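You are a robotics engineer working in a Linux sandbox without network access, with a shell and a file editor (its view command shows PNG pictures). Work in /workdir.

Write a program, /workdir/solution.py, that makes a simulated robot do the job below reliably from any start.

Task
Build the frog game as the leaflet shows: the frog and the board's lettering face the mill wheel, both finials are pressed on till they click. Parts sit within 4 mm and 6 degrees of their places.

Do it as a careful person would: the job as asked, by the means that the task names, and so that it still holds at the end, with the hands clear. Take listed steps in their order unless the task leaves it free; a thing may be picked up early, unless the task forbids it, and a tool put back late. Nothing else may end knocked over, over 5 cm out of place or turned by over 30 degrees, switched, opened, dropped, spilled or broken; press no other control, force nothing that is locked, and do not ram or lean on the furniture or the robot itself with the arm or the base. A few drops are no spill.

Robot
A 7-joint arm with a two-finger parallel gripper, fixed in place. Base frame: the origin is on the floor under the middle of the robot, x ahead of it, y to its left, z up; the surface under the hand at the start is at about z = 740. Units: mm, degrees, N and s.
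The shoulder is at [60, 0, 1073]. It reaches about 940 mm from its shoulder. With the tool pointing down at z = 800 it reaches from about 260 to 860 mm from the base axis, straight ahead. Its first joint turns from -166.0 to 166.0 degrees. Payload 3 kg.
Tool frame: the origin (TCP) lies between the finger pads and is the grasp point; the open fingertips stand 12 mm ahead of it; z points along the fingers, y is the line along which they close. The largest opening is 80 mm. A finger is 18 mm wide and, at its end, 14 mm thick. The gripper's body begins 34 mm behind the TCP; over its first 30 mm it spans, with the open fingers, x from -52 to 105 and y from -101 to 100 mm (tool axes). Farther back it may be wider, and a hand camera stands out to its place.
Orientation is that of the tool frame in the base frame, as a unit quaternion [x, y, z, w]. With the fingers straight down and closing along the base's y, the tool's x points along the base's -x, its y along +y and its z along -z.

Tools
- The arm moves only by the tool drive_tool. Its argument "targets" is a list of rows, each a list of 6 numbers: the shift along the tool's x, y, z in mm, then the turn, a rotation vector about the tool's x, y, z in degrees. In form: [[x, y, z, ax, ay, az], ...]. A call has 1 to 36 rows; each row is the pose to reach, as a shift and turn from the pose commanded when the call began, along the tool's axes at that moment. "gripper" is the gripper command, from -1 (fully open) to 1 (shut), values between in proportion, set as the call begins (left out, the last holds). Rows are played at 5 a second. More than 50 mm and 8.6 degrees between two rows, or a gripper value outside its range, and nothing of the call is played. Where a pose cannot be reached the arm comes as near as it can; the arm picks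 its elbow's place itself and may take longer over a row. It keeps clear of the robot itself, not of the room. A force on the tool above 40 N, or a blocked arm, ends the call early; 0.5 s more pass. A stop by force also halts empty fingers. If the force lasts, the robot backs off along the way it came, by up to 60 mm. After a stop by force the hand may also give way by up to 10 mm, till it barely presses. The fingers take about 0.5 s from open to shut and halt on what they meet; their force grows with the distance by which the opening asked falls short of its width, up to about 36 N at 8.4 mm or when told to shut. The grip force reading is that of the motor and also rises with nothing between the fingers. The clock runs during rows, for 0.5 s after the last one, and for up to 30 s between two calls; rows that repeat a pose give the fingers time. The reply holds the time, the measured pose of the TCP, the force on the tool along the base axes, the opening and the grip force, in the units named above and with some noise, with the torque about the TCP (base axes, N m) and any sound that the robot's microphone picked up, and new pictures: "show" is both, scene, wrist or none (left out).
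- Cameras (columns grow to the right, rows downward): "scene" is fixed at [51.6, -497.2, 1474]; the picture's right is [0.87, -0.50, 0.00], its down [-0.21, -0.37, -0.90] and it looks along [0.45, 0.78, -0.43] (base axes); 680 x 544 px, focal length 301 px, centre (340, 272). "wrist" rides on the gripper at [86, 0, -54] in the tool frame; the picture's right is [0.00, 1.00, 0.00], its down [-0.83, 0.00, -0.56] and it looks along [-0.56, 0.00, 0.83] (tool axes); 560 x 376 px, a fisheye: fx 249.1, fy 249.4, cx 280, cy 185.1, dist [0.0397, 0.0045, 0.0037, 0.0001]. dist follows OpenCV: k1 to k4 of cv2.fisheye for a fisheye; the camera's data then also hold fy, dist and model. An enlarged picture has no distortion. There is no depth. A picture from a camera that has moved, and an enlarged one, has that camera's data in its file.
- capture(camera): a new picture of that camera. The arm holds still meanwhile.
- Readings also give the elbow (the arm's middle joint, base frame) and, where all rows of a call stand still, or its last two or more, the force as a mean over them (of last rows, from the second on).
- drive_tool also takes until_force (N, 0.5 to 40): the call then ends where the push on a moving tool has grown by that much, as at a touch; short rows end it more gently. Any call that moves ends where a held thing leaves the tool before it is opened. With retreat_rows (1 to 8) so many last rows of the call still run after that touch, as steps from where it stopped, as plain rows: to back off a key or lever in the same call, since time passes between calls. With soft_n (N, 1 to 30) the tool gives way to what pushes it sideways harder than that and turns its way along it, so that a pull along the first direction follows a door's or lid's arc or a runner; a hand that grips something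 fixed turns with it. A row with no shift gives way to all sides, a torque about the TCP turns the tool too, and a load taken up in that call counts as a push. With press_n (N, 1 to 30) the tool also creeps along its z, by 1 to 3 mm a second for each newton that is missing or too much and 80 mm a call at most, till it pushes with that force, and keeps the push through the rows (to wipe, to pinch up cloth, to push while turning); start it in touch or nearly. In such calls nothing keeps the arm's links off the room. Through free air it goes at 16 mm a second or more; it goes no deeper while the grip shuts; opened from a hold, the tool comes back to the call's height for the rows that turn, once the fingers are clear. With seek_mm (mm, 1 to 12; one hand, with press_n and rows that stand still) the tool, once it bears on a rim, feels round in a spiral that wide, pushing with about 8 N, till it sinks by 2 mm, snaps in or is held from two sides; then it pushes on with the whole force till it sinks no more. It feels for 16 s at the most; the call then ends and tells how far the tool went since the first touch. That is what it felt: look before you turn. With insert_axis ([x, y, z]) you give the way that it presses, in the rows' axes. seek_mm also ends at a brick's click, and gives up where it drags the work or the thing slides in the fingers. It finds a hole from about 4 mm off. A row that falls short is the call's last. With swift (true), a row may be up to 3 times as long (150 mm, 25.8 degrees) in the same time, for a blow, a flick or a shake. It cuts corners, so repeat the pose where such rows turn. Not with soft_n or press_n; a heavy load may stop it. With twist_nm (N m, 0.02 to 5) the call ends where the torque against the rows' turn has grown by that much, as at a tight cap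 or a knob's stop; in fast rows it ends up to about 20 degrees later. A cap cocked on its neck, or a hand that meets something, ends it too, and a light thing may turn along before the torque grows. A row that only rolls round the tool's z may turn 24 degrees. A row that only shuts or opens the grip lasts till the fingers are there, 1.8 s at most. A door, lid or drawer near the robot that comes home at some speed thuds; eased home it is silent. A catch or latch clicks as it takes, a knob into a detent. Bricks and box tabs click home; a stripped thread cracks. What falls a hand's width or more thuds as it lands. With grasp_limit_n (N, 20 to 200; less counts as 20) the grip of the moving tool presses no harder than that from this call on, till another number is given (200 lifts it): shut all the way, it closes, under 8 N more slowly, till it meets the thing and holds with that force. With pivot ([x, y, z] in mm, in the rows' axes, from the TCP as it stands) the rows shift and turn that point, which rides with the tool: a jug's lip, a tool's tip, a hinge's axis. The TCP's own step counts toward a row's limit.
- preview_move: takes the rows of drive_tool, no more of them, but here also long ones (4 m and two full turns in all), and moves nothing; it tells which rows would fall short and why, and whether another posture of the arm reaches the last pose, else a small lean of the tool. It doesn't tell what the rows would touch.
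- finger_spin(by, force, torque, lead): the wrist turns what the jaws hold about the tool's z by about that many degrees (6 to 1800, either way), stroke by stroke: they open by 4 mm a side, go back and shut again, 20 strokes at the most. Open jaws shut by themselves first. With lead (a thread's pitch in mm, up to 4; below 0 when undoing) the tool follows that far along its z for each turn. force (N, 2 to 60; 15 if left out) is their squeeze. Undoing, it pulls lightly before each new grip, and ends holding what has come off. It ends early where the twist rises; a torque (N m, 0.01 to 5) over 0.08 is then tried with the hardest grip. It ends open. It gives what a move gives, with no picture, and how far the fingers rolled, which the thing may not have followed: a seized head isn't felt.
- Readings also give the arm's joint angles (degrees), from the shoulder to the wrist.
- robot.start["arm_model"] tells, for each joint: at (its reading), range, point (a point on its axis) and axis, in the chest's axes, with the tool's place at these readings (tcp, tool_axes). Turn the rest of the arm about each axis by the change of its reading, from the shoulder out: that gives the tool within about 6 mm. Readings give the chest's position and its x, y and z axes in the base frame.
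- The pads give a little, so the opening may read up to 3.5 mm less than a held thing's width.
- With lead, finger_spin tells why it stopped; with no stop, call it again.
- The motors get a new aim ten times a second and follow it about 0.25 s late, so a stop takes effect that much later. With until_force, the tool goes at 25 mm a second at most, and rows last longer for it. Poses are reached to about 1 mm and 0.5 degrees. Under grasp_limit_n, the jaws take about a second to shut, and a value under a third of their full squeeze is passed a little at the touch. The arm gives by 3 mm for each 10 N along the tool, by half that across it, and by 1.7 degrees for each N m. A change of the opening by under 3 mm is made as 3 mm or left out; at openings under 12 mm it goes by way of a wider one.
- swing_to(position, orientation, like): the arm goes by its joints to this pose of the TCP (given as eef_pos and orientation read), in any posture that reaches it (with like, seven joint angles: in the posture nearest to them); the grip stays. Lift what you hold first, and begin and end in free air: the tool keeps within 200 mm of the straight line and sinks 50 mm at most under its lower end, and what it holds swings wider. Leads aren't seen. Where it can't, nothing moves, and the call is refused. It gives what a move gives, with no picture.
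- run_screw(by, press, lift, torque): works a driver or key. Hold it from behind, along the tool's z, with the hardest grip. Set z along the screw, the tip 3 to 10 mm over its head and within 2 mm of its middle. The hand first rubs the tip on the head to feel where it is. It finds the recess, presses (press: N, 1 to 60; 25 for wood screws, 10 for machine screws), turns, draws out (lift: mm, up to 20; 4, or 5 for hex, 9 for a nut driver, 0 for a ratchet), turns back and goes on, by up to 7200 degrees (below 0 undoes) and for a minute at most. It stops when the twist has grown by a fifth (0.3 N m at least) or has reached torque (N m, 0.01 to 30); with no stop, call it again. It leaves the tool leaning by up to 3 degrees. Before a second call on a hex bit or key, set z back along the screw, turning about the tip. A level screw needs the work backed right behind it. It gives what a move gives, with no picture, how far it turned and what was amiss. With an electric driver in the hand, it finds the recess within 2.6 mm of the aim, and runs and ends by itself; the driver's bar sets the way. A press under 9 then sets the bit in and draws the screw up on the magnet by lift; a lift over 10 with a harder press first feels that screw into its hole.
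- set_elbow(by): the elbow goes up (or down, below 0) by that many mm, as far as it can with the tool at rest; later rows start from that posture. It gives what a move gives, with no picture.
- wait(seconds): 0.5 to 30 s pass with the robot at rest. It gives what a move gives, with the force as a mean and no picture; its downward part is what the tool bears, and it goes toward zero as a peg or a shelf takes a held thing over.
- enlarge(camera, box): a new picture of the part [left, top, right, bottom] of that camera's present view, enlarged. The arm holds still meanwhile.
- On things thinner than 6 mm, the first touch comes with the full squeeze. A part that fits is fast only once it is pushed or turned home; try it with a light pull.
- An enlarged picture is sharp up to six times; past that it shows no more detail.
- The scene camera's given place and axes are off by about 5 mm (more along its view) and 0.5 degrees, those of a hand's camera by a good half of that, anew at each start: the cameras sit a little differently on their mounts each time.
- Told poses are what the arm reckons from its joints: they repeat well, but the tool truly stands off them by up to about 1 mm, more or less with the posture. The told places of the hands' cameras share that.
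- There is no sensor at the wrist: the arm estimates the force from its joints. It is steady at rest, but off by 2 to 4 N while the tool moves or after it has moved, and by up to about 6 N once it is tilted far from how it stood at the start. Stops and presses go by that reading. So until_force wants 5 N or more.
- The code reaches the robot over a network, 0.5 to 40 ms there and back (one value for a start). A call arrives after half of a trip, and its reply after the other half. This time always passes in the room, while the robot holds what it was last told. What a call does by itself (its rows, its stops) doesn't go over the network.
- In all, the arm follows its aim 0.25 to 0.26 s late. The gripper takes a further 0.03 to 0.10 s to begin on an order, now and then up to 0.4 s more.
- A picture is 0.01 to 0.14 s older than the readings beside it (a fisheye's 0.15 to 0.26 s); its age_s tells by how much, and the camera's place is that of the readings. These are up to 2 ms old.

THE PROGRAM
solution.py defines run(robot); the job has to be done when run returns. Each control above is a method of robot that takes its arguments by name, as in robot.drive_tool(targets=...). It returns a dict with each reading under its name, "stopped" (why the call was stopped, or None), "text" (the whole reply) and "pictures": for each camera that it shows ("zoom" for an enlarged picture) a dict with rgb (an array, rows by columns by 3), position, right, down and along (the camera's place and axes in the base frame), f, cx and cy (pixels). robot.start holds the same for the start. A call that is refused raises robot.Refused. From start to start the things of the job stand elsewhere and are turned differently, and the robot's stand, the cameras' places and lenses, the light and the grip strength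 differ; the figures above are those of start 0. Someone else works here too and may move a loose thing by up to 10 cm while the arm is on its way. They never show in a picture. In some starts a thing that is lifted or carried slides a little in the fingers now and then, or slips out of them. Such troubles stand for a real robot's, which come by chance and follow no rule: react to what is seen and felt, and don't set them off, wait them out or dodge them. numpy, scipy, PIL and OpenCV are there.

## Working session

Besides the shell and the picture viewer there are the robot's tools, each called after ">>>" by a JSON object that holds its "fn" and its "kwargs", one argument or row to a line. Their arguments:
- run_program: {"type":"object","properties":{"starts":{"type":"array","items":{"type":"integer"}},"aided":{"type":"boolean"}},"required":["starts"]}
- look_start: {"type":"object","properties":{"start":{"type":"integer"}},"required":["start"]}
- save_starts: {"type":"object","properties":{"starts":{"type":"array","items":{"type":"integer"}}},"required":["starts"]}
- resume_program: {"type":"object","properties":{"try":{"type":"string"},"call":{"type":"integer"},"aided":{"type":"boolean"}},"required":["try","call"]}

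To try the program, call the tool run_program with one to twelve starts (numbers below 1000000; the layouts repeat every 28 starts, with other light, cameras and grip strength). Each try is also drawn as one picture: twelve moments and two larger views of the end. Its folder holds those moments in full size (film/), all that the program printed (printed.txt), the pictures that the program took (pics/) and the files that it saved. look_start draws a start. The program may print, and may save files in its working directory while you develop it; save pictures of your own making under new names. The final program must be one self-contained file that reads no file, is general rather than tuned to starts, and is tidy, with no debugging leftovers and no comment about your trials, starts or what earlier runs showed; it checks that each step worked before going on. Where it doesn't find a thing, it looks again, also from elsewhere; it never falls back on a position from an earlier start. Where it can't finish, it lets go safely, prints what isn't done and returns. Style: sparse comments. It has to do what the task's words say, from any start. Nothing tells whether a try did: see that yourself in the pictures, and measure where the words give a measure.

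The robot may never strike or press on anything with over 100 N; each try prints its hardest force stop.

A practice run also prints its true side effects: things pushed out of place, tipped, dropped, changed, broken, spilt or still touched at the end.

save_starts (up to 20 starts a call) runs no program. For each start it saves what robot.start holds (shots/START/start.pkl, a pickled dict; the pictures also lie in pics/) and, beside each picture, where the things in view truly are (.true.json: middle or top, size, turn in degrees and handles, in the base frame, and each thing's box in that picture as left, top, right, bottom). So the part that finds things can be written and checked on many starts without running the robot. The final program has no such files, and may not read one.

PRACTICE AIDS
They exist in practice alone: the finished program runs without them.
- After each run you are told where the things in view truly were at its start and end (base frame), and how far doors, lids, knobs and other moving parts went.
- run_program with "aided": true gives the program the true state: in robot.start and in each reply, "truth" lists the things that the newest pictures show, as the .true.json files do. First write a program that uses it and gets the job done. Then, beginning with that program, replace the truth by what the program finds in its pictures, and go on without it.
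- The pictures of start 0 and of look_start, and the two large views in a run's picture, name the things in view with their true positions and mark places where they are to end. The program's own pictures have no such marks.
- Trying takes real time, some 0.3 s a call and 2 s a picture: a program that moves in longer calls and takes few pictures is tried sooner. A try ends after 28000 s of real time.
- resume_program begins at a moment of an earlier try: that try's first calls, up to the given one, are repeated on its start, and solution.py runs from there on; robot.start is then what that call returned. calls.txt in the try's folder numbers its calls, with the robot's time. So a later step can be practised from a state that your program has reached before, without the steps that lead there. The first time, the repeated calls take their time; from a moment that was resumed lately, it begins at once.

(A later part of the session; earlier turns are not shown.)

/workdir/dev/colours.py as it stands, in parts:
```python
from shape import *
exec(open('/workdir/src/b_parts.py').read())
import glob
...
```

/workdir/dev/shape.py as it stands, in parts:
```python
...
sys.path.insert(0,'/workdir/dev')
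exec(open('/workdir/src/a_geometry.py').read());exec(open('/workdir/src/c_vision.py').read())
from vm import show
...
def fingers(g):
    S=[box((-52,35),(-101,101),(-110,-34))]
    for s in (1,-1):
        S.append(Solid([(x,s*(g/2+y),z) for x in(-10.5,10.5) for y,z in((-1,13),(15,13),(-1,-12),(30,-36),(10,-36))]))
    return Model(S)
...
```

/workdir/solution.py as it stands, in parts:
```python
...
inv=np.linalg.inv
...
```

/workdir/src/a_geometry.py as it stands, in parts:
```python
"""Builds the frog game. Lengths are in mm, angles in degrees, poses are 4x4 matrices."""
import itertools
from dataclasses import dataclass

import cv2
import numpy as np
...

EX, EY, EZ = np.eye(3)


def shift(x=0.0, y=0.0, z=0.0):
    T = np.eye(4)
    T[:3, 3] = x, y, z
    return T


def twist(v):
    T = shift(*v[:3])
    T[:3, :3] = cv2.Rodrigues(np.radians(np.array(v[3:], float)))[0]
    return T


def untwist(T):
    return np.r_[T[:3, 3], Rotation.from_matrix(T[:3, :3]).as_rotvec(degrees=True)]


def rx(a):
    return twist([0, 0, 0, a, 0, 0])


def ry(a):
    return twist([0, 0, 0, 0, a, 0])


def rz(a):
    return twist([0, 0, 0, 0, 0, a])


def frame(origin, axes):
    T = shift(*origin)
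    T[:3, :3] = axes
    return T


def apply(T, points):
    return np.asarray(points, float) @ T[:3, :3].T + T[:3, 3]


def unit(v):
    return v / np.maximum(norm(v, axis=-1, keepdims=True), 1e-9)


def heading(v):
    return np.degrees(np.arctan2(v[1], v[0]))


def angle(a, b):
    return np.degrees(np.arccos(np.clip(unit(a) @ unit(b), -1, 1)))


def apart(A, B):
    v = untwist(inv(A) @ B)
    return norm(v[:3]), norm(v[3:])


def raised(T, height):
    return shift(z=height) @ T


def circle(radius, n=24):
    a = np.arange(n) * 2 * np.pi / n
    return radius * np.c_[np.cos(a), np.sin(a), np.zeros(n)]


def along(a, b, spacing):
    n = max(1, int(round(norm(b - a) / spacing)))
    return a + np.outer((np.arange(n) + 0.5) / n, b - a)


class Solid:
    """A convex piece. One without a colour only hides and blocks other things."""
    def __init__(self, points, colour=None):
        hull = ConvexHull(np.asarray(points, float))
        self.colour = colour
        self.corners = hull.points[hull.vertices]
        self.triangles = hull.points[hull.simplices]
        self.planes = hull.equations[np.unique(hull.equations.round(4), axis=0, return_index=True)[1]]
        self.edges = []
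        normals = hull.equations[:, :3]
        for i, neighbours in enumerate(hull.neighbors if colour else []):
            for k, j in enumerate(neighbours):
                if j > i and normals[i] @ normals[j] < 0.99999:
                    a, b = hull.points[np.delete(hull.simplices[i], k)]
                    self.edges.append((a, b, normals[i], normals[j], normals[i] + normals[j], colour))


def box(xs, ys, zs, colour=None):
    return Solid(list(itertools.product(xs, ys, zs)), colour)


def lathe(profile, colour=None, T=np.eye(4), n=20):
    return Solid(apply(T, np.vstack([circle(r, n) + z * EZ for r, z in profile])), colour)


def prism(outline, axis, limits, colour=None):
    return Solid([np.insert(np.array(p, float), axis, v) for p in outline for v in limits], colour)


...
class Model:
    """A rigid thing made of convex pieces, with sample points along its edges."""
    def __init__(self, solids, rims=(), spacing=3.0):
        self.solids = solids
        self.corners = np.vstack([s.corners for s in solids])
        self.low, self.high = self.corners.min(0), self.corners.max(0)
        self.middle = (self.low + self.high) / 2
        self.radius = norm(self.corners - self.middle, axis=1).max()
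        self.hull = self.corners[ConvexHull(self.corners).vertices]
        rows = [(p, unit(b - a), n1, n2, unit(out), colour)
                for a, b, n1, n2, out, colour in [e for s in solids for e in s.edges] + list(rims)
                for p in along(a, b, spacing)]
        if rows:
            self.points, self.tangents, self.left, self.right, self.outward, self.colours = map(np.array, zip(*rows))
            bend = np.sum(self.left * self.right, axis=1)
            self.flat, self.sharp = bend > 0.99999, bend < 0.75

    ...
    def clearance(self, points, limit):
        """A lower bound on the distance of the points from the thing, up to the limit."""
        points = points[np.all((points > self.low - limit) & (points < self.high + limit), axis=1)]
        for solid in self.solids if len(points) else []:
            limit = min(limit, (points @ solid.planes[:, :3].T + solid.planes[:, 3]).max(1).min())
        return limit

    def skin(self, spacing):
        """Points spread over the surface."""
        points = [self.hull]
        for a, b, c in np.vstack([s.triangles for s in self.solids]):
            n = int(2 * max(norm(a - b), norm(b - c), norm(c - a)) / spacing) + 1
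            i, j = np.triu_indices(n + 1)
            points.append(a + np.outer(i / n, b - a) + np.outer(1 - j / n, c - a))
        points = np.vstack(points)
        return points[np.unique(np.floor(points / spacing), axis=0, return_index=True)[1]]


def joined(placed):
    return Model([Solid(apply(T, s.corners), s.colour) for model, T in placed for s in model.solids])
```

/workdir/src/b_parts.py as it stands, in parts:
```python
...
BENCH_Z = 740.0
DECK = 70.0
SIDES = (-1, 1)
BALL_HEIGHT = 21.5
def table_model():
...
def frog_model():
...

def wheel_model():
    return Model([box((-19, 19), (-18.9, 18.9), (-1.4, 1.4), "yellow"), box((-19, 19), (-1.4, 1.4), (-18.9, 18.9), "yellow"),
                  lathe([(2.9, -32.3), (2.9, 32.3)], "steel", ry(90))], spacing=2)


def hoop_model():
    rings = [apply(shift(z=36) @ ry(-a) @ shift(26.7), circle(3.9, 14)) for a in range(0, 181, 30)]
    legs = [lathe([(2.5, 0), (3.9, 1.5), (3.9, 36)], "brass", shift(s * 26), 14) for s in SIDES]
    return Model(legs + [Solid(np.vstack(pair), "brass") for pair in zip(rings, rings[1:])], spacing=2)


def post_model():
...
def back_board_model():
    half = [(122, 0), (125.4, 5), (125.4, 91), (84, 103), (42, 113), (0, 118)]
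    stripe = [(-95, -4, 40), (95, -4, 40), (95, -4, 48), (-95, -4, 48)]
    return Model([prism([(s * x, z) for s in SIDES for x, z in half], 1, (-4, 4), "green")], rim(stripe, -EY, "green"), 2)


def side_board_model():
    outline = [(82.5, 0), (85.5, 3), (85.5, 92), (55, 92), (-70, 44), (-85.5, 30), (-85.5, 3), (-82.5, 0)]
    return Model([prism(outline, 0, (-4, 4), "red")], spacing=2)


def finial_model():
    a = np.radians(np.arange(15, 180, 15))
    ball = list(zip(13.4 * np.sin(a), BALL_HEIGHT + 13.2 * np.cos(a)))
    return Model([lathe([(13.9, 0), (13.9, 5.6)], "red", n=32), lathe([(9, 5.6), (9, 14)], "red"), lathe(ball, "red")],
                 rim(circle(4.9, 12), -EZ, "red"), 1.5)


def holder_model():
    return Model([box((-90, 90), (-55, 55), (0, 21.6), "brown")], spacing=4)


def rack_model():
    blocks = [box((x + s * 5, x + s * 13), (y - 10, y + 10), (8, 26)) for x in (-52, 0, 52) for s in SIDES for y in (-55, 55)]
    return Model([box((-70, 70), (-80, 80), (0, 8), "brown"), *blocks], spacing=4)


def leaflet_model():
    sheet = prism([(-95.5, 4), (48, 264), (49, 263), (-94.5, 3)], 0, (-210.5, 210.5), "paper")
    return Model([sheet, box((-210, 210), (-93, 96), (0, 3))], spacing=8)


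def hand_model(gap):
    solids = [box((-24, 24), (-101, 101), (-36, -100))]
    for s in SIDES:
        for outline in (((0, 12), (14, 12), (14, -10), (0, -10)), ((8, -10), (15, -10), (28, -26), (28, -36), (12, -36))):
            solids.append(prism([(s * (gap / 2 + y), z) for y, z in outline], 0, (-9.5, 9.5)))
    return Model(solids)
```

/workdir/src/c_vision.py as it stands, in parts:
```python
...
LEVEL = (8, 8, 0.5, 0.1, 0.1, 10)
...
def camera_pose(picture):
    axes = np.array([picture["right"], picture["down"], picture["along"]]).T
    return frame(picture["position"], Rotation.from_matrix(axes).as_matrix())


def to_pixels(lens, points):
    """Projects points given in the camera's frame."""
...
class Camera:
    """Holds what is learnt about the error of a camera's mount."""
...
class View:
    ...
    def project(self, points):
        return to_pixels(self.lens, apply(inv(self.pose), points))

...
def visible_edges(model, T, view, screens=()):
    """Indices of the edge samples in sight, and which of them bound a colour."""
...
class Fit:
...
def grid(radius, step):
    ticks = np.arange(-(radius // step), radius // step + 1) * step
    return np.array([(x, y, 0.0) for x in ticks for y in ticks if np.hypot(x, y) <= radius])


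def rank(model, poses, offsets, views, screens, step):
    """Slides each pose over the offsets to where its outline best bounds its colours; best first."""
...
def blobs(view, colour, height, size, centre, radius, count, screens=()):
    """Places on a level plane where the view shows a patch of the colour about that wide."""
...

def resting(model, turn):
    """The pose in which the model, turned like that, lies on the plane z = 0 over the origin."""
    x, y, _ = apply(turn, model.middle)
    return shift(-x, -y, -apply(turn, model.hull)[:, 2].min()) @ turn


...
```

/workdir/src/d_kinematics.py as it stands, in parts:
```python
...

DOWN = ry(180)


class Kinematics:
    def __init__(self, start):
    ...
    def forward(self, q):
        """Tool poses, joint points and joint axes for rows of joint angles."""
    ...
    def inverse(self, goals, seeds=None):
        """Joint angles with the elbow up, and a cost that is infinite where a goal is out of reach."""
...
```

View /workdir/v/a.jpg

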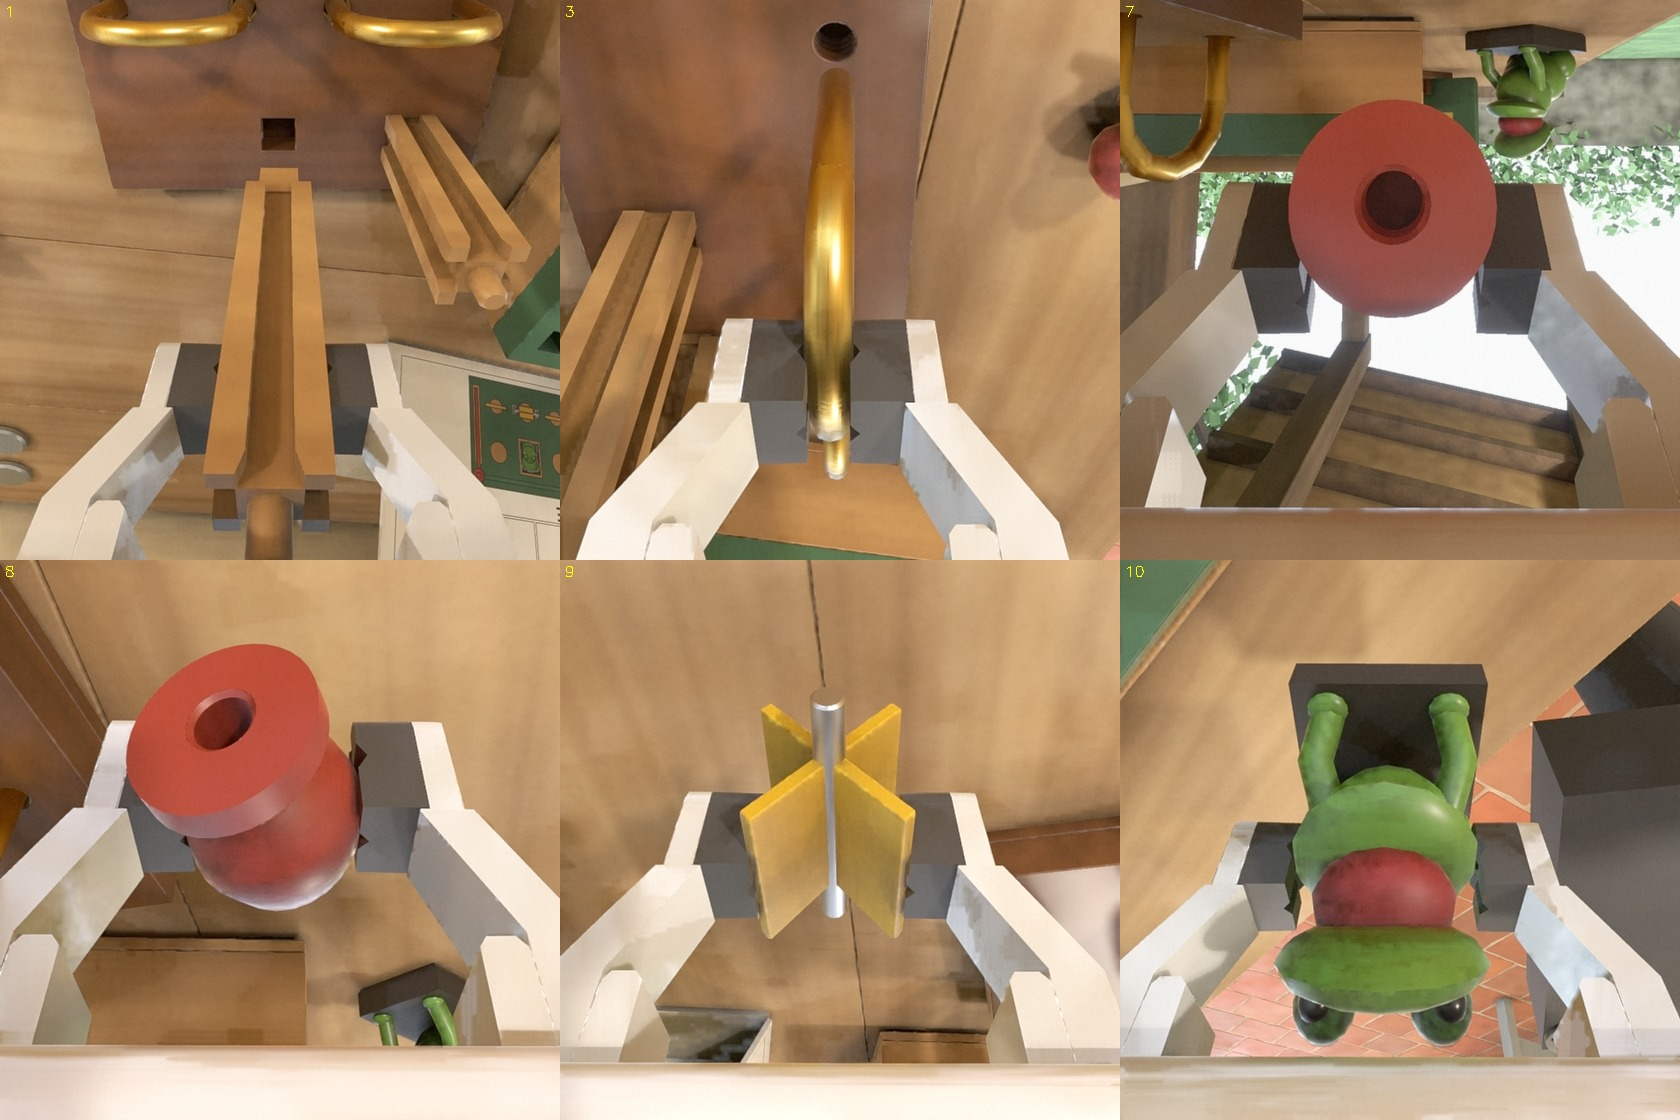

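```bash
cd /workdir && python3 - <<'E'
s=open('src/a_geometry.py').read()
s=s.replace("import itertools\nfrom dataclasses import dataclass\n","import itertools\nfrom dataclasses import dataclass\nfrom functools import lru_cache\n")
s=s.replace("EX, EY, EZ = np.eye(3)\n","EX, EY, EZ = np.eye(3)\nSAME = np.eye(4)\n").replace("T=np.eye(4), n=20","T=SAME, n=20")
s=s.replace("enumerate(hull.neighbors if colour else [])","enumerate(hull.neighbors)").replace("        self.triangles = hull.points[hull.simplices]\n","")
s=s.replace('''        rows = [(p, unit(b - a), n1, n2, unit(out), colour)
                for a, b, n1, n2, out, colour in [e for s in solids for e in s.edges] + list(rims)
                for p in along(a, b, spacing)]
''','''        edges = [e for s in solids for e in s.edges]
        wire = np.vstack([self.hull, self.corners, *(along(a, b, 4) for a, b, *_ in edges)])
        self.wire = wire[np.unique(np.floor(wire / 4), axis=0, return_index=True)[1]]
        rows = [(p, unit(b - a), n1, n2, unit(out), colour)
                for a, b, n1, n2, out, colour in edges + list(rims) if colour for p in along(a, b, spacing)]
''')
a=s.index('    def skin');b=s.index('def joined')
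s=s[:a]+'\n'+s[b:]
s+='''def distance(first, A, second, B, limit):
    """A lower bound on the distance between two placed models, up to the limit."""
    T = inv(A) @ B
    if norm(apply(T, second.middle) - first.middle) > first.radius + second.radius + limit:
        return limit
    return min(first.clearance(apply(T, second.wire), limit), second.clearance(apply(inv(T), first.wire), limit))


def bottom(model, T):
    return apply(T, model.hull)[:, 2].min()


def top(model, T):
    return apply(T, model.hull)[:, 2].max()


def resting(model, turn):
    """The pose in which the model, turned like that, lies on the plane z = 0 over the origin."""
    x, y, _ = apply(turn, model.middle)
    return shift(-x, -y, -bottom(model, turn)) @ turn


'''
open('src/a_geometry.py','w').write(s)

s=open('src/c_vision.py').read()
s=s[:s.index('def resting')]+'''def search(model, rests, radius, views, screens):
    """The best fit of the model within the radius of one of the poses, turned any way about the vertical."""
    step = np.clip(model.radius / 18, 2.5, 10)
    yaws = np.linspace(0, 360, 4 * int(np.clip(0.7 * model.radius / step, 4, 12)), endpoint=False)
    middles = [apply(T, model.middle) for T in rests]
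    poses = [shift(*p) @ rz(a) @ shift(*-p) @ T for T, p in zip(rests, middles) for a in yaws]
    ranked = rank(model, poses, grid(radius, step), views, screens, step)
    fits = [fit(model, T, views, LEVEL, screens, reaches=(2 * step, 1.5 * step, step, 2, 1, 0.6)) for _, T in ranked[:6]]
    return max(fits, key=lambda f: f.quality, default=Fit(None))


'''
open('src/c_vision.py','w').write(s)

s=open('src/b_parts.py').read()
a=s.index('def wheel_model');b=s.index('def hoop_model')
s=s[:a]+'''def wheel_model():
    paddle = box((-19, 19), (-18.9, 18.9), (-1.4, 1.4)).corners
    return Model([*(Solid(apply(rx(s * 45), paddle), "yellow") for s in SIDES),
                  lathe([(2.9, -32.3), (2.9, 32.3)], "steel", ry(90))], spacing=2)


'''+s[b:]
s=s[:s.index('def hand_model')]+'''@lru_cache(maxsize=None)
def gripper_model(gap):
    solids = [box((-24, 24), (-101, 101), (-35, -100))]
    for s in SIDES:
        for outline in (((0, 12), (14, 12), (14, -10), (0, -10)), ((8, -10), (15, -10), (28, -26), (28, -36), (12, -36))):
            solids.append(prism([(s * (gap / 2 + y), z) for y, z in outline], 0, (-9.2, 9.2)))
    return Model(solids)


@lru_cache(maxsize=None)
def hand_model(gap):
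    camera = prism([(66, -60), (100, -39), (106, -44), (118, -66), (70, -115), (30, -115)], 1, (-22, 22))
    return Model([*gripper_model(gap).solids, camera, box((-33, 33), (-101, 101), (-48, -104)),
                  box((-54, -30), (-45, 45), (-46, -112)), lathe([(52, -104), (52, -295)], n=10),
                  lathe([(92, -108), (92, -155)], n=12)])


DOWN = ry(180)


@dataclass(eq=False)
class Grip:
    pose: np.ndarray
    width: float
    cost: float


def grips(width, points, azimuths, tilts, rolls=(0,)):
    """Tool poses in a part's frame; upright ones at the first point are preferred."""
    return [Grip(shift(*p) @ rz(a) @ ry(t) @ rx(r) @ DOWN, width, 0.3 * (k > 0) + (abs(t) + abs(r)) / 60)
            for k, p in enumerate(points) for a in azimuths
            for t in {*tilts, *(-v for v in tilts)} for r in {*rolls, *(-v for v in rolls)}]


@dataclass
class Kind:
    name: str
    model: Model
    patch: tuple  # colour, width and height of what catches the eye, and how far off the middle that may be
    lies: tuple = (SAME,)  # the ways it can lie, the usual one first
    grips: list = ()
    alike: tuple = (SAME,)  # turns that leave it the same in its seat
    depth: float = 0.0  # how far it goes down from the first touch of its seat


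TABLE = Kind("game table", table_model(), ("green", 200, DECK, 50))
RACK = Kind("board rack", rack_model(), ("red", 90, 50, 80))
HOLDER = Kind("post holder", holder_model(), ("brass", 30, 65, 80))
LEAFLET = Kind("leaflet", leaflet_model(), ("paper", 250, 80, 200))
FROG = Kind("frog", frog_model(), ("lime", 45, 40, 24), (SAME,),
            grips(39.5, [(0, 0, 45)], (-90, 90), (0, 10, 20)), depth=6)
WHEEL = Kind("mill wheel", wheel_model(), ("yellow", 30, 18, 14), (SAME,),
             grips(28, [(0, 0, 16.5)], (0, 180), (0, 12, 24), (0, 11)),
             [rz(a) @ rx(b) for b in (0, -10, 10, -20, 20) for a in (0, 180)], 12)
HOOP = Kind("hoop", hoop_model(), ("brass", 40, 4, 36), (rx(90),),
            grips(7.5, [(0, 0, 62.5)], (0, 180), (0, 10, 20, 30)), (SAME, rz(180)), 16)
POST = Kind("corner post", post_model(), ("wood", 40, 11, 60), (ry(90),),
            grips(22, [(0, 0, 97)], range(0, 360, 90), (0, 10, 20, 30, 45)), [rz(a) for a in range(0, 360, 90)], 16)
BACK = Kind("back board", back_board_model(), ("green", 110, 8, 70), (rx(90), rx(-90)),
            grips(8, [(0, 0, 103), (-50, 0, 97), (50, 0, 97)], (0, 180), (0, 8, 16, 24)), depth=97)
SIDE = Kind("side board", side_board_model(), ("red", 70, 8, 50), (ry(90), ry(-90)),
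            grips(8, [(0, 15, 65), (0, 50, 78), (0, -25, 50)], (-90, 90), (0, 8, 16, 24)), depth=97)
FINIAL = Kind("finial", finial_model(), ("red", 27, 14, 14), (ry(90), SAME),
              grips(26.5, [(0, 0, BALL_HEIGHT + 0.5)], range(0, 360, 30), (0, 15, 35, 45, 55, 70, 90, 110)),
              [rz(a) for a in range(0, 360, 15)], 12)


'''
open('src/b_parts.py','w').write(s)
s=open('src/d_kinematics.py').read()
s=s.replace('DOWN = ry(180)\n\n\n','''class Trouble(Exception):
    """A step did not go as planned."""


''').replace("the arm\n\nclass","the arm\n\n\nclass")
open('src/d_kinematics.py','w').write(s)
E
cat > src/e_arm.py <<'E'
class Arm:
    def __init__(self, robot):
        self.robot, self.kinematics, self.camera = robot, Kinematics(robot.start), Camera()
        self.note(robot.start)
        self.lens = robot.capture(camera="wrist")["pictures"]["wrist"]
        self.mount = inv(self.pose) @ camera_pose(self.lens)

    def note(self, reply):
        self.pose = frame(reply["eef_pos"], Rotation.from_quat(reply["orientation"]).as_matrix())
        self.joints, self.gap = np.array(reply["joint angles"]), reply["finger_gap"]
        self.force, self.text, self.stopped = np.array(reply["wrist_force"]), reply["text"], reply["stopped"]
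        self.still, self.picture = False, None
        return not self.stopped

    def follow(self, poses, **options):
        """Plays the poses as rows, measured from where the tool is. True unless it was stopped."""
        origin = self.pose
        for k in range(0, len(poses), 36):
            rows = [untwist(inv(origin) @ T).tolist() for T in poses[k:k + 36]]
            if not self.note(self.robot.drive_tool(targets=rows, **options)):
                return False
            origin = poses[k + len(rows) - 1]
        return True

    def drive(self, goal, step=30, **options):
        return self.follow(line(self.pose, goal, step), **options)

    def rise(self, height, step=30):
        return self.drive(raised(self.pose, height), step)

    def settle(self, goal, heights):
        """Comes down over the goal in steps, each of which makes up for the error of the last."""
        return all(self.drive(raised(goal, height), 5, until_force=9) for height in heights)

    def swing(self, joints):
        start = self.joints
        for parts in (int(abs(joints - start)[0] / 60) + 1, 4):
            try:
                for q in np.linspace(self.joints, joints, parts + 1)[1:]:
                    T = self.kinematics.forward(q[None])[0][0]
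                    quaternion = Rotation.from_matrix(T[:3, :3]).as_quat()
                    if not self.note(self.robot.swing_to(position=T[:3, 3].tolist(), orientation=quaternion.tolist(),
                                                         like=q.tolist())):
                        return False
                return True
            except self.robot.Refused:
                continue
        raise Trouble("the arm can't swing there")

    def set_gap(self, gap):
        self.follow([self.pose] * 2, gripper=float(np.clip(1 - gap / 40, -1, 1)))

    def rest(self):
        if not self.still:
            self.note(self.robot.wait(seconds=0.5))
            self.still = True

    def as_view(self, picture):
        return View(picture, self.camera, [(gripper_model(round(self.gap)), self.pose)])

    def view(self):
        self.rest()
        self.picture = self.picture or self.robot.capture(camera="wrist")["pictures"]["wrist"]
        return self.as_view(self.picture)

    def zoom(self, centre, radius):
        """An enlarged view of a ball in the room, or the whole view if that is no better."""
        self.rest()
        p = apply(inv(self.pose @ self.mount @ self.camera.error), centre)
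        half = min(radius * norm(p) / max(p[2], 1), 0.9 * p[2])
        pixels = to_pixels(self.lens, p + half * np.array([EX, -EX, EY, -EY]))
        low, high = np.maximum(pixels.min(0), 0), np.minimum(pixels.max(0), self.lens["rgb"].shape[1::-1])
        if angle(p, EZ) > 65 or min(high - low) < 20:
            return self.view()
        return self.as_view(self.robot.enlarge(camera="wrist", box=[int(v) for v in (*low, *high)])["pictures"]["zoom"])


E
cat >> src/a_geometry.py <<'E'
def line(start, end, step):
    v = untwist(inv(start) @ end)
    n = int(max(norm(v[:3]) / step, norm(v[3:]) / 8)) + 1
    return [start @ twist(v * (k + 1) / n) for k in range(n)]


E
cat > src/f_scene.py <<'E'
# ---------------------------------------------------------------- the scene

SEEN = 0.5


class Thing:
    """Its pose is kept relative to what carries it, and is None while it has to be looked for."""

    def __init__(self, kind, seat=None, carrier=None, local=None):
        self.kind, self.model, self.name, self.seat = kind, kind.model, kind.name, seat
        self.carrier, self.local, self.hint = carrier, local, None

    @property
    def pose(self):
        base = SAME if self.carrier is None else self.carrier.pose
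        return None if base is None or self.local is None else base @ self.local

    @property
    def middle(self):
        return apply(self.pose, self.model.middle)

    def put(self, pose, carrier=None):
        self.carrier, self.local = carrier, pose if carrier is None else inv(carrier.pose) @ pose

    def lose(self):
        if self.pose is not None:
            self.hint = self.middle
        self.carrier = self.local = None


class Scene:
    def __init__(self, arm):
        self.arm = arm
        self.table, self.rack, self.holder, self.leaflet = self.fixtures = [Thing(k) for k in (TABLE, RACK, HOLDER, LEAFLET)]
        self.parts = [
            Thing(FROG, shift(0, 39.2, DECK)),
            Thing(WHEEL, shift(0, -54, DECK + 22)),
            *(Thing(HOOP, shift(s * 80, -54, DECK - 16), self.holder, shift(s * 45, -30, 6)) for s in SIDES),
            *(Thing(POST, shift(s * 132.1, 92.1, DECK - 16), self.holder, shift(s * 30 - 25, 25, 6)) for s in SIDES),
            Thing(BACK, shift(0, 92.1, DECK), self.rack, shift(-52, 0, 8) @ rz(90)),
            *(Thing(SIDE, shift(s * 132.2, 0, DECK), self.rack, shift(26 - s * 26, 0, 8)) for s in SIDES),
            *(Thing(FINIAL, shift(s * 132.1, 92.1, DECK + 97)) for s in SIDES),
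        ]

    def known(self, *without):
        return [t for t in self.fixtures + self.parts if t.pose is not None and t not in without]

    def held(self):
        return next((p for p in self.parts if p.carrier is self.arm), None)

    def screens(self, *without):
        return [(t.model, t.pose) for t in self.known(*without)]

    def outline(self, thing):
        """The model to look for, with what a stand still holds, and the things that may hide it."""
        load = [p for p in self.parts if p.carrier is thing and thing is not self.table]
        model = joined([(thing.model, SAME), *((p.model, p.local) for p in load)]) if load else thing.model
        return model, self.screens(thing, *load)

    def floor(self, point):
        """The height of what a thing would lie on there."""
        for stand, height in ((self.table, DECK), (self.holder, HOLDER.model.high[2]), (self.rack, 8)):
            if stand.pose is not None and all(abs(apply(inv(stand.pose), point)[:2]) < stand.model.high[:2]):
                return stand.pose[2, 3] + height
        return BENCH_Z if self.table.pose is None else self.table.pose[2, 3]

    def spot(self, thing, centre, radius):
        """Looks for the thing about the centre, from where the hand is."""
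        wide, (model, screens) = self.arm.view(), self.outline(thing)
        colour, width, height, spread = thing.kind.patch
        places = blobs(wide, colour, BENCH_Z + height, width, centre, radius, 4, screens)
        for place, reach in [(p, spread) for p in places] + [(centre, 120)] * (thing in self.fixtures):
            view = wide if thing in self.fixtures else self.arm.zoom(place, model.radius + reach + 10)
            rests = [shift(*place[:2], BENCH_Z) @ resting(model, turn) for turn in thing.kind.lies]
            found = search(model, rests, reach, [view], screens)
            if found.quality > SEEN and found.count > 30 and all(distance(model, found.pose, *s, 0) > -5 for s in screens):
                thing.put(found.pose)
                return True
        return False

    def refresh(self):
        """Follows up things in view that are no longer where they were. True if there were any."""
        moved = False
        for thing in self.known(self.leaflet):
            if thing.carrier is None:
                model, screens = self.outline(thing)
                before, found = thing.pose, fit(model, thing.pose, [self.arm.view()], LEVEL, screens)
                if found.count > 30 and (found.quality < 0.4 or apart(before, found.pose)[0] > 6):
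                    moved |= self.spot(thing, thing.middle, 150 + model.radius) and apart(before, thing.pose)[0] > 4
        return moved

    def measure(self, part):
        """Takes a close look at a part that is about to be gripped."""
        view = self.arm.zoom(part.middle, part.model.radius + 12)
        if part.carrier:
            model, screens = self.outline(part.carrier)
            found = fit(model, part.carrier.pose, [self.arm.view(), view], LEVEL, screens)
            if found.quality < 0.35:
                part.carrier.lose()
                raise Trouble(f"the {part.carrier.name} is not where it was")
            part.carrier.put(found.pose)
        sigma = (1, 1, 0.1, 0.1, 0.1, 2) if part.carrier else (8, 8, 0.1, 0.1, 0.1, 15)
        found = fit(part.model, part.pose, [view], sigma, self.screens(part))
        if found.quality < 0.35:
            part.lose()
            raise Trouble("it is not where it was")
        part.put(found.pose, part.carrier)

    def measure_held(self, part):
        """Sees how the part sits between the fingers."""
        view = self.arm.zoom(part.middle, part.model.radius + 5)
        sigma = (2, 1, 2, 6, 6, 6) if part.kind in (FROG, WHEEL, FINIAL) else (1, 0.5, 0.5, 0.5, 2, 0.5)
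        found = fit(part.model, part.pose, [view], sigma, self.screens(part), self.arm.pose)
        part.put(found.pose, self.arm)

    def measure_table(self, around):
        views = [self.arm.view(), self.arm.zoom(around, 70)]
        found = fit(TABLE.model, self.table.pose, views, (8, 8, 0.5, 0.05, 0.05, 5), self.screens(self.table))
        if found.quality < 0.4:
            self.table.lose()
            raise Trouble("the game table is not where it was")
        self.table.put(found.pose)

    def room(self, hand, T, things, limit):
        """Distances from the hand at that pose to the bench and to each of the things."""
        return np.array([bottom(hand, T) - BENCH_Z, *(distance(hand, T, *thing, limit) for thing in things)]).clip(None, limit)


E
cat > src/g_build.py <<'E'
# ---------------------------------------------------------------- the job

HOVER = 55.0


class Builder:
    def __init__(self, robot):
        self.arm = Arm(robot)
        self.scene = Scene(self.arm)
        self.kinematics = self.arm.kinematics

    def must(self, went_well):
        part = self.scene.held()
        if part and self.arm.gap < 3:
            part.lose()
            raise Trouble("it slipped out of the fingers")
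        if not went_well:
            raise Trouble(f"the arm was stopped: {self.arm.stopped}")

    def aloft(self, T, extra=0.0):
        """The pose over T at which the hand and its load pass over everything on the bench."""
        scene, part = self.scene, self.scene.held()
        skyline = max([BENCH_Z + 135] + [top(t.model, t.pose) for t in scene.known(part, scene.leaflet)])
        lowest = min(bottom(hand_model(80), T), bottom(part.model, T @ part.local) if part else np.inf)
        return raised(T, max(0.0, skyline + 25 + extra - lowest))

    def travel(self, goal):
        """Goes up, and over everything to above the goal."""
        arm, part, leaflet = self.arm, self.scene.held(), self.scene.leaflet
        load = [(hand_model(80), SAME)] + ([(part.model, part.local)] if part else [])
        seeds = np.array([arm.joints, self.kinematics.inverse([goal])[0][0]])
        for extra, inward in ((0, 0), (25, 0), (25, 30), (60, 30), (110, 60), (160, 120)):
            ends = [self.aloft(T, extra) for T in (arm.pose, goal)]
            ends = [shift(*-inward * unit(T[:3, 3] * [1, 1, 0])) @ T for T in ends]
            joints, cost = self.kinematics.inverse(ends, seeds)
            path = self.kinematics.forward(np.linspace(*joints, 16))[0]
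            gaps = [min(distance(m, T @ local, leaflet.model, leaflet.pose, 25) for m, local in load)
                    for T in path] if leaflet.pose is not None else [25]
            sag = max(self.aloft(T)[2, 3] - T[2, 3] for T in path)
            if np.isfinite(cost[1]) and sag < 10 and min(gaps) >= min(gaps[0], gaps[-1]) - 2:
                break
        else:
            raise Trouble("there is no free way there")
        if ends[0][2, 3] > arm.pose[2, 3] + 3:
            self.must(arm.follow(line(arm.pose, self.aloft(arm.pose), 30) + line(self.aloft(arm.pose), ends[0], 30)))
        self.must(arm.swing(joints[1]))
        if extra:
            self.must(arm.drive(self.aloft(goal)))

    def vantages(self, target, choices, height=1150.0):
        """Reachable tool poses that look at the target, for pairs of a turn and a tilt of the hand."""
        poses = []
        for turn, tilt in choices:
            R = rz(heading(target - self.kinematics.shoulder) + turn) @ ry(tilt) @ DOWN
            ray = apply(R @ ry(-24), EZ)
            poses.append(shift(*(target + ray * (height - target[2]) / ray[2])) @ R @ shift(*-self.arm.mount[:3, 3]))
        return [T for T, cost in zip(poses, self.kinematics.inverse(poses)[1]) if np.isfinite(cost)]

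    def find(self, thing):
        """Looks for a thing from here, then from elsewhere."""
        scene, arm = self.scene, self.arm
        ahead = apply(rz(heading(arm.pose[:3, 3])), [650, 0, BENCH_Z])
        middle = ahead if scene.table.pose is None else scene.table.pose[:3, 3]
        if thing is scene.leaflet:
            thing.hint = middle + 300 * unit(middle * [1, 1, 0])
        centre, radius = (middle, 560) if thing.hint is None else (thing.hint, 250 + thing.model.radius)
        if scene.spot(thing, centre, radius):
            return
        sweep = [apply(rz(heading(middle) + a), [r, 0, BENCH_Z]) for a, r in ((0, 680), (-28, 680), (25, 700), (-50, 560))]
        for target in sweep if thing.hint is None else [thing.hint, *sweep]:
            for T in self.vantages(target, ((0, 10), (180, 25), (90, 10), (-90, 10), (0, -10)))[:2]:
                self.travel(T)
                if scene.spot(thing, target, 400):
                    return
        raise Trouble(f"the {thing.name} is nowhere to be seen")

    def calibrate(self):
        """Views the table from several sides to learn how the camera sits on the hand."""
        arm, table, views = self.arm, self.scene.table, []
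        for choices in (((100, 0), (80, 10), (60, 0)), ((180, 25), (140, 25)), ((-100, 0), (-80, 10), (-60, 0)),
                        ((0, -12),), ((0, 18), (0, 8), (0, 0))):
            for T in self.vantages(table.middle, choices, 1130)[:1]:
                self.travel(T)
                views.append(arm.zoom(table.middle, 190))
        pose, strain = calibrate(arm.camera, TABLE.model, table.pose, views)
        if strain > 6:
            arm.camera.error = SAME
            table.lose()
            raise Trouble("the views of the game table don't agree")
        table.put(pose)

    def survey(self):
        scene = self.scene
        self.find(scene.table)
        self.calibrate()
        for thing in scene.fixtures + scene.parts:
            if thing.pose is None:
                self.find(thing)

    def effort(self, poses, lift):
        """The cost of reaching each pose and the one that far above it."""
        joints, cost = self.kinematics.inverse(poses)
        return joints, cost + self.kinematics.inverse([raised(T, lift) for T in poses], joints)[1]

    def crowding(self, T, joints, gap, things):
        """The cost of how near the hand and wrist come to things on the way down to the pose."""
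        hand = hand_model(round(gap))
        room = np.min([self.scene.room(hand, raised(T, h), things, 12) for h in (0, 15, 40, 90, 160)], axis=0)
        _, (points,), (axes,) = self.kinematics.forward(joints[None])
        wrist = np.array([points[5] + k * 60 * axes[5] - back * axes[4] for k in (-1, 0, 1) for back in (0, 90)])
        if room.min() < 1 or any(model.clearance(apply(inv(P), wrist), 65) < 65 for model, P in things):
            return np.inf
        return 2 * np.sum((1 - room / 12) ** 2)

    def holds(self, part, pose):
        """The grips that could take the part at that pose, raised so that the fingertips stay off the floor."""
        floor, found = bottom(part.model, pose), []
        for grip in part.kind.grips:
            T = pose @ grip.pose
            if T[2, 2] < -0.55 and abs(T[2, 1]) < 0.3:
                short = max(0.0, floor + 2 - bottom(gripper_model(round(grip.width + 14)), T))
                if short < 7:
                    found.append(Grip(inv(pose) @ raised(T, short), grip.width, grip.cost))
        return found

    def plan(self, part, targets, pose=None, grip=None):
        """The cheapest grip and target for the part lying at the pose, or held in the grip."""
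        others, lift = self.scene.screens(part), part.kind.depth + 70
        options = [grip] if grip else self.holds(part, pose)
        pairs = [(i, S, cost) for i, g in enumerate(options) for S, cost in targets if (S @ g.pose)[2, 2] < -0.5]
        if not pairs:
            return None
        pick_joints, pick_costs = ([None], [0.0]) if grip else self.effort([pose @ g.pose for g in options], 200)
        joints, costs = self.effort([S @ options[i].pose for i, S, _ in pairs], lift)
        costs += [options[i].cost + pick_costs[i] + cost for i, _, cost in pairs]
        best, choice, picks = np.inf, None, {0: 0.0} if grip else {}
        for k in np.argsort(costs)[:150]:
            i, S, _ = pairs[k]
            g = options[i]
            if costs[k] >= best:
                break
            if i not in picks:
                picks[i] = self.crowding(pose @ g.pose, pick_joints[i], g.width + 14, others + [(part.model, pose)])
            if costs[k] + picks[i] < best:
                total = costs[k] + picks[i] + self.crowding(S @ g.pose, joints[k], g.width + 10, others)
                if total < best:
                    best, choice = total, (g, S)
        return choice

    def seats(self, part):
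        seat = self.scene.table.pose @ part.seat
        return [(seat @ turn, angle(turn[:3, 2], EZ) / 8) for turn in part.kind.alike]

    def pick(self, part, grip):
        arm, scene = self.arm, self.scene
        self.travel(part.pose @ grip.pose)
        if scene.refresh():
            raise Trouble("something was moved")
        self.must(arm.drive(raised(part.pose @ grip.pose, HOVER), 12, gripper=1 - (grip.width + 14) / 40))
        scene.measure(part)
        self.must(arm.settle(part.pose @ grip.pose, (35, 6, 3, 0)))
        arm.set_gap(0)
        if abs(arm.gap - grip.width) > 3.5:
            arm.set_gap(grip.width + 14)
            raise Trouble("the fingers did not close on it")
        part.put(part.pose, arm)
        self.must(arm.rise(24, 6))
        scene.measure_held(part)

    def insert(self, part, grip):
        arm, scene, depth = self.arm, self.scene, part.kind.depth
        choice = self.plan(part, self.seats(part), grip=Grip(inv(part.local), grip.width, 0))
        if choice is None:
            raise Trouble("it can't be seated as it is held")
        seat = inv(scene.table.pose) @ choice[1]

        def goal():
            return scene.table.pose @ seat @ inv(part.local)

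        self.travel(goal())
        if scene.refresh():
            raise Trouble("something was moved")
        self.must(arm.drive(raised(goal(), depth + 18), 12))
        scene.measure_table(apply(scene.table.pose @ seat, [0, 0, min(depth, 16)]))
        scene.measure_held(part)
        for offset in sorted(grid(1.5, 0.6), key=norm):
            aim = shift(*offset) @ goal()
            self.must(arm.settle(aim, depth + np.array([10, 7, 4.5, 2.5])))
            way = line(arm.pose, raised(aim, max(depth - 5, 2)), 1)
            way += line(way[-1], raised(aim, min(depth - 5, 12)), 5) + line(raised(aim, min(depth - 5, 12)), raised(aim, -2), 1.5)
            arm.follow(way, until_force=7)
            self.must(True)
            if arm.pose[2, 3] - aim[2, 3] < (8 if part.kind is FINIAL else 2):
                break
            self.must(arm.rise(aim[2, 3] + depth + 14 - arm.pose[2, 3], 8))
        else:
            raise Trouble("it doesn't go into its seat")
        arm.set_gap(grip.width + 10)
        part.put(scene.table.pose @ seat, scene.table)
        self.must(arm.rise(HOVER, 15))

    def press(self, part):
        arm, scene = self.arm, self.scene
        crown = apply(scene.table.pose @ part.seat, [0, 0, part.model.high[2]])
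        poses = [shift(*crown) @ rz(heading(crown)) @ ry(-lean) @ rz(a) @ DOWN @ shift(z=-12)
                 for lean in (0, 8, 16) for a in range(0, 360, 30)]
        joints, costs = self.effort(poses, 60)
        costs += [angle(T[:3, 2], -EZ) / 5 + self.crowding(T, q, 0, scene.screens(part)) for T, q in zip(poses, joints)]
        goal = poses[np.argmin(costs)]
        self.travel(goal)
        arm.set_gap(0)
        self.must(arm.settle(goal, (20, 14)))
        arm.drive(raised(goal, -12), 1, until_force=30)
        self.must(arm.rise(HOVER, 15))

    def inspect(self, part):
        seat = self.scene.table.pose @ part.seat
        view = self.arm.zoom(part.middle, part.model.radius + 12)
        found = fit(part.model, part.pose, [view], (2, 2, 2, 3, 3, 3), self.scene.screens(part))
        return found

    def build(self):
        self.survey()
        for part in self.scene.parts:
            for attempt in range(3):
                try:
                    for thing in self.scene.fixtures + [part]:
                        if thing.pose is None:
                            self.find(thing)
                    if part is not self.scene.held():
                        choice = self.plan(part, self.seats(part), part.pose)
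                        if choice is None:
                            raise Trouble("no grip")
                        self.pick(part, choice[0])
                    self.insert(part, choice[0])
                    self.inspect(part)
                    if part.kind is FINIAL:
                        self.press(part)
                        self.inspect(part)
                    break
                except Trouble as trouble:
                    print(f"{part.name}: {trouble}")
            if self.scene.held():
                return


def run(robot):
    Builder(robot).build()
E
cat > dev/trace.py <<'E'


# ================= practice-only tracing
import pickle as _pk, time as _tm, traceback as _tb, sys as _sys, builtins as _bi, os as _os
np.set_printoptions(precision=2, suppress=True, linewidth=200)
_S = dict(n=0, t=0, k=0, truth=[], b=None, depth=0, f=None, quiet=0)
def _log(*a):
    if _S['f'] is None: _S['f'] = open('log.txt', 'w')
    _bi.print(*a, file=_S['f'], flush=True)
def print(*a):
    _bi.print(f"[{_S['n']}]", *a); _log('PRINT', *a)
class _Robot:
    def __init__(s, r): s.r = r; s.start = r.start; s.Refused = r.Refused
    def __getattr__(s, name):
        def call(**kw):
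            try: r = getattr(s.r, name)(**kw)
            except s.r.Refused as e:
                _log('  REFUSED', name, e); raise
            _S['n'] += 1
            if r.get('truth'): _S['truth'] = r['truth']
            if 'eef_pos' in r:
                _S['t'] = r['time']
                o = {k: (round(v, 2) if isinstance(v, float) else v) for k, v in kw.items() if k not in ('targets', 'position', 'orientation', 'like')}
                snd = [l for l in r['text'].split('\n') if 'sound' in l or 'click' in l or 'thud' in l]
                _log(f"  #{_S['n']} {r['time']:.0f}s {name[:5]}", len(kw.get('targets', [])), o, r['eef_pos'], 'F', r['wrist_force'], 'g', r['finger_gap'], r['stopped'] or '', *snd)
            return r
        return call
def _overlay(view, m, T, screens):
    im = view.lens['rgb'].copy()
    i, o = visible_edges(m, T, view, screens)
    for u, oo in zip(view.project(apply(T, m.points[i])), o):
        cv2.circle(im, (int(u[0] * 16), int(u[1] * 16)), 12, (0, 255, 255) if oo else (0, 0, 255), -1, cv2.LINE_AA, 4)
    return im
def _name(m):
    return next((k.name for k in (TABLE, RACK, HOLDER, LEAFLET, FROG, WHEEL, HOOP, POST, BACK, SIDE, FINIAL) if k.model is m), 'stand')
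def _report(tag, model, guess, f, views, screens, pivot=None):
    if f.pose is None: _log(' ', tag, _name(model), 'none'); return
    _S['k'] += 1
    P = shift(*apply(f.pose, model.middle)) if pivot is None else pivot
    c = apply(f.pose, model.middle)
    tr = min([np.array(t['centre']) - c for t in _S['truth'] if t['name'] == _name(model)], key=norm, default='')
    _log(f"  FIT{_S['k']} {tag} {_name(model)} q={f.quality:.2f} n={f.count}", c.round(1), f"yaw {heading(f.pose[:3, 0]):.1f}", 'd', '' if guess is None else untwist(inv(P) @ f.pose @ inv(guess) @ P), 'tr', tr)
    cv2.imwrite(f"f{_S['k']:03d}.jpg", _overlay(views[-1], model, f.pose, screens)[..., ::-1], [1, 80])
    b = _S['b']
    _pk.dump(dict(tag=tag, name=_name(model), guess=guess, pose=f.pose, T=b.arm.pose, gap=b.arm.gap, error=b.arm.camera.error, call=_S['n'],
                  things=[(t.name, t.pose) for t in b.scene.fixtures + b.scene.parts],
                  views=[dict(v.lens, rgb=cv2.imencode('.jpg', v.lens['rgb'][..., ::-1], [1, 96, cv2.IMWRITE_JPEG_SAMPLING_FACTOR, cv2.IMWRITE_JPEG_SAMPLING_FACTOR_444])[1]) for v in views]), open(f"f{_S['k']:03d}.pkl", 'wb'))
_fit, _search = fit, search
def fit(model, guess, views, sigma, screens=(), pivot=None, **kw):
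    f = _fit(model, guess, views, sigma, screens, pivot, **kw)
    tag = _sys._getframe(1).f_code.co_name
    if tag == 'refresh' and (f.quality > .5 or f.count <= 30): _log('  ok', _name(model), f'{f.quality:.2f}', f.count, np.array(apart(guess, f.pose)))
    elif not _S['quiet']: _report(tag, model, guess, f, views, screens, pivot)
    return f
def search(model, rests, radius, views, screens, *a):
    _S['quiet'] += 1; f = _search(model, rests, radius, views, screens, *a); _S['quiet'] -= 1
    _report('search', model, None, f, views, screens)
    return f
_cal = calibrate
def calibrate(camera, *a, **k):
    r = _cal(camera, *a, **k); _log('CAL', untwist(camera.error), r[0][:3, 3], r[1]); return r
def _wrap(cls, name):
    fn = getattr(cls, name, None)
    if fn is None: return
    def w(self, *a, **k):
        if cls is Builder: _S['b'] = self
        _log(name.upper(), *[x.name for x in a if isinstance(x, Thing)]); t = _tm.process_time()
        r = fn(self, *a, **k)
        if name == 'plan': _log('  ->', None if r is None else (r[0].pose[:3, 3], r[0].pose[:3, 2], r[0].pose[:3, 0], (r[1] @ r[0].pose)[:3, 2]), f'{_tm.process_time() - t:.1f}s')
        return r
    setattr(cls, name, w)
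for _n in 'build find plan pick insert press inspect survey set_aside set_down'.split(): _wrap(Builder, _n)
_settle = Arm.settle
def _s(self, goal, heights):
    r = _settle(self, goal, heights); _log('  settled', self.pose[:3, 3] - goal[:3, 3], untwist(inv(goal) @ self.pose)[3:], 'goal', goal[:3, 3], 'q', self.joints.round(0)); return r
Arm.settle = _s
_run = run
def run(robot):
    t = _tm.time()
    try: _run(_Robot(robot))
    except Exception: print(_tb.format_exc()[-900:])
    print(f"end {_S['t']:.0f}s real {_tm.time() - t:.0f}s cpu {_tm.process_time():.0f}s")
E
cat > mk.sh <<'E'
#!/bin/bash
cd /workdir; cat src/[a-z]_*.py > solution.py
[ "$1" = final ] || cat dev/trace.py $@ >> solution.py
python3 -c "
import time;t=time.time()
exec(open('/workdir/solution.py').read());print('ok',round(time.time()-t,1))"
E
chmod +x mk.sh; ./mk.sh
```

```text
[0] ok 0.6
```

>>> {"fn": "run_program", "kwargs": {
  "starts": [26],
  "aided": true
}}

```text
start 26: the program ran to its end; ended at 334 s after 294 calls; force stops 0; side effects: none; picture: runs/009_start26/film.png
truly, at the start (base frame, mm): game table middle [695.0, 2.0, 791.0], turned -81.0 degrees; corner post middle [831.0, -250.0, 808.0], turned -104.0 degrees; hoop middle [775.0, -246.0, 779.0], turned -104.0 degrees; corner post middle [816.0, -308.0, 808.0], turned -104.0 degrees; hoop middle [753.0, -334.0, 779.0], turned -104.0 degrees; back board middle [764.0, 320.0, 807.0], turned -2.0 degrees; side board middle [762.0, 268.0, 794.0], turned -92.0 degrees; side board middle [760.0, 216.0, 794.0], turned -92.0 degrees; frog middle [579.0, -218.0, 777.0], turned -20.0 degrees; mill wheel middle [674.0, -382.0, 754.0], turned 88.0 degrees; finial middle [668.0, -264.0, 754.0], turned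 80.0 degrees; finial middle [609.0, -324.0, 754.0], turned 11.0 degrees
truly, at the end (base frame, mm): game table middle [695.0, 2.0, 791.0], turned -81.0 degrees; corner post middle [765.0, 148.0, 853.0], turned -80.0 degrees; hoop middle [775.0, -246.0, 779.0], turned -104.0 degrees; corner post middle [807.0, -113.0, 853.0], turned -81.0 degrees; hoop middle [655.0, -85.0, 823.0], turned -81.0 degrees; back board middle [786.0, 17.0, 869.0], turned -81.0 degrees; side board middle [716.0, -128.0, 856.0], turned -81.0 degrees; side board middle [674.0, 133.0, 856.0], turned -81.0 degrees; frog middle [734.0, 9.0, 847.0], turned -81.0 degrees; mill wheel middle [642.0, -6.0, 833.0], turned 99.0 degrees; finial middle [668.0, -264.0, 754.0], turned 80.0 degrees; finial middle [609.0, -324.0, 754.0], turned 11.0 degrees; post holder middle [793.0, -297.0, 751.0], turned -104.0 degrees; leaflet middle [1012.0, -116.0, 873.0], turned -95.0 degrees; board rack middle [762.0, 268.0, 753.0], turned -92.0 degrees
[89] hoop: no grip
[89] hoop: no grip
[89] hoop: no grip
[294] finial: no grip
[294] finial: no grip
[294] finial: no grip
[294] finial: no grip
[294] finial: no grip
[294] finial: no grip
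[294] end 334s real 310s cpu 20s
```

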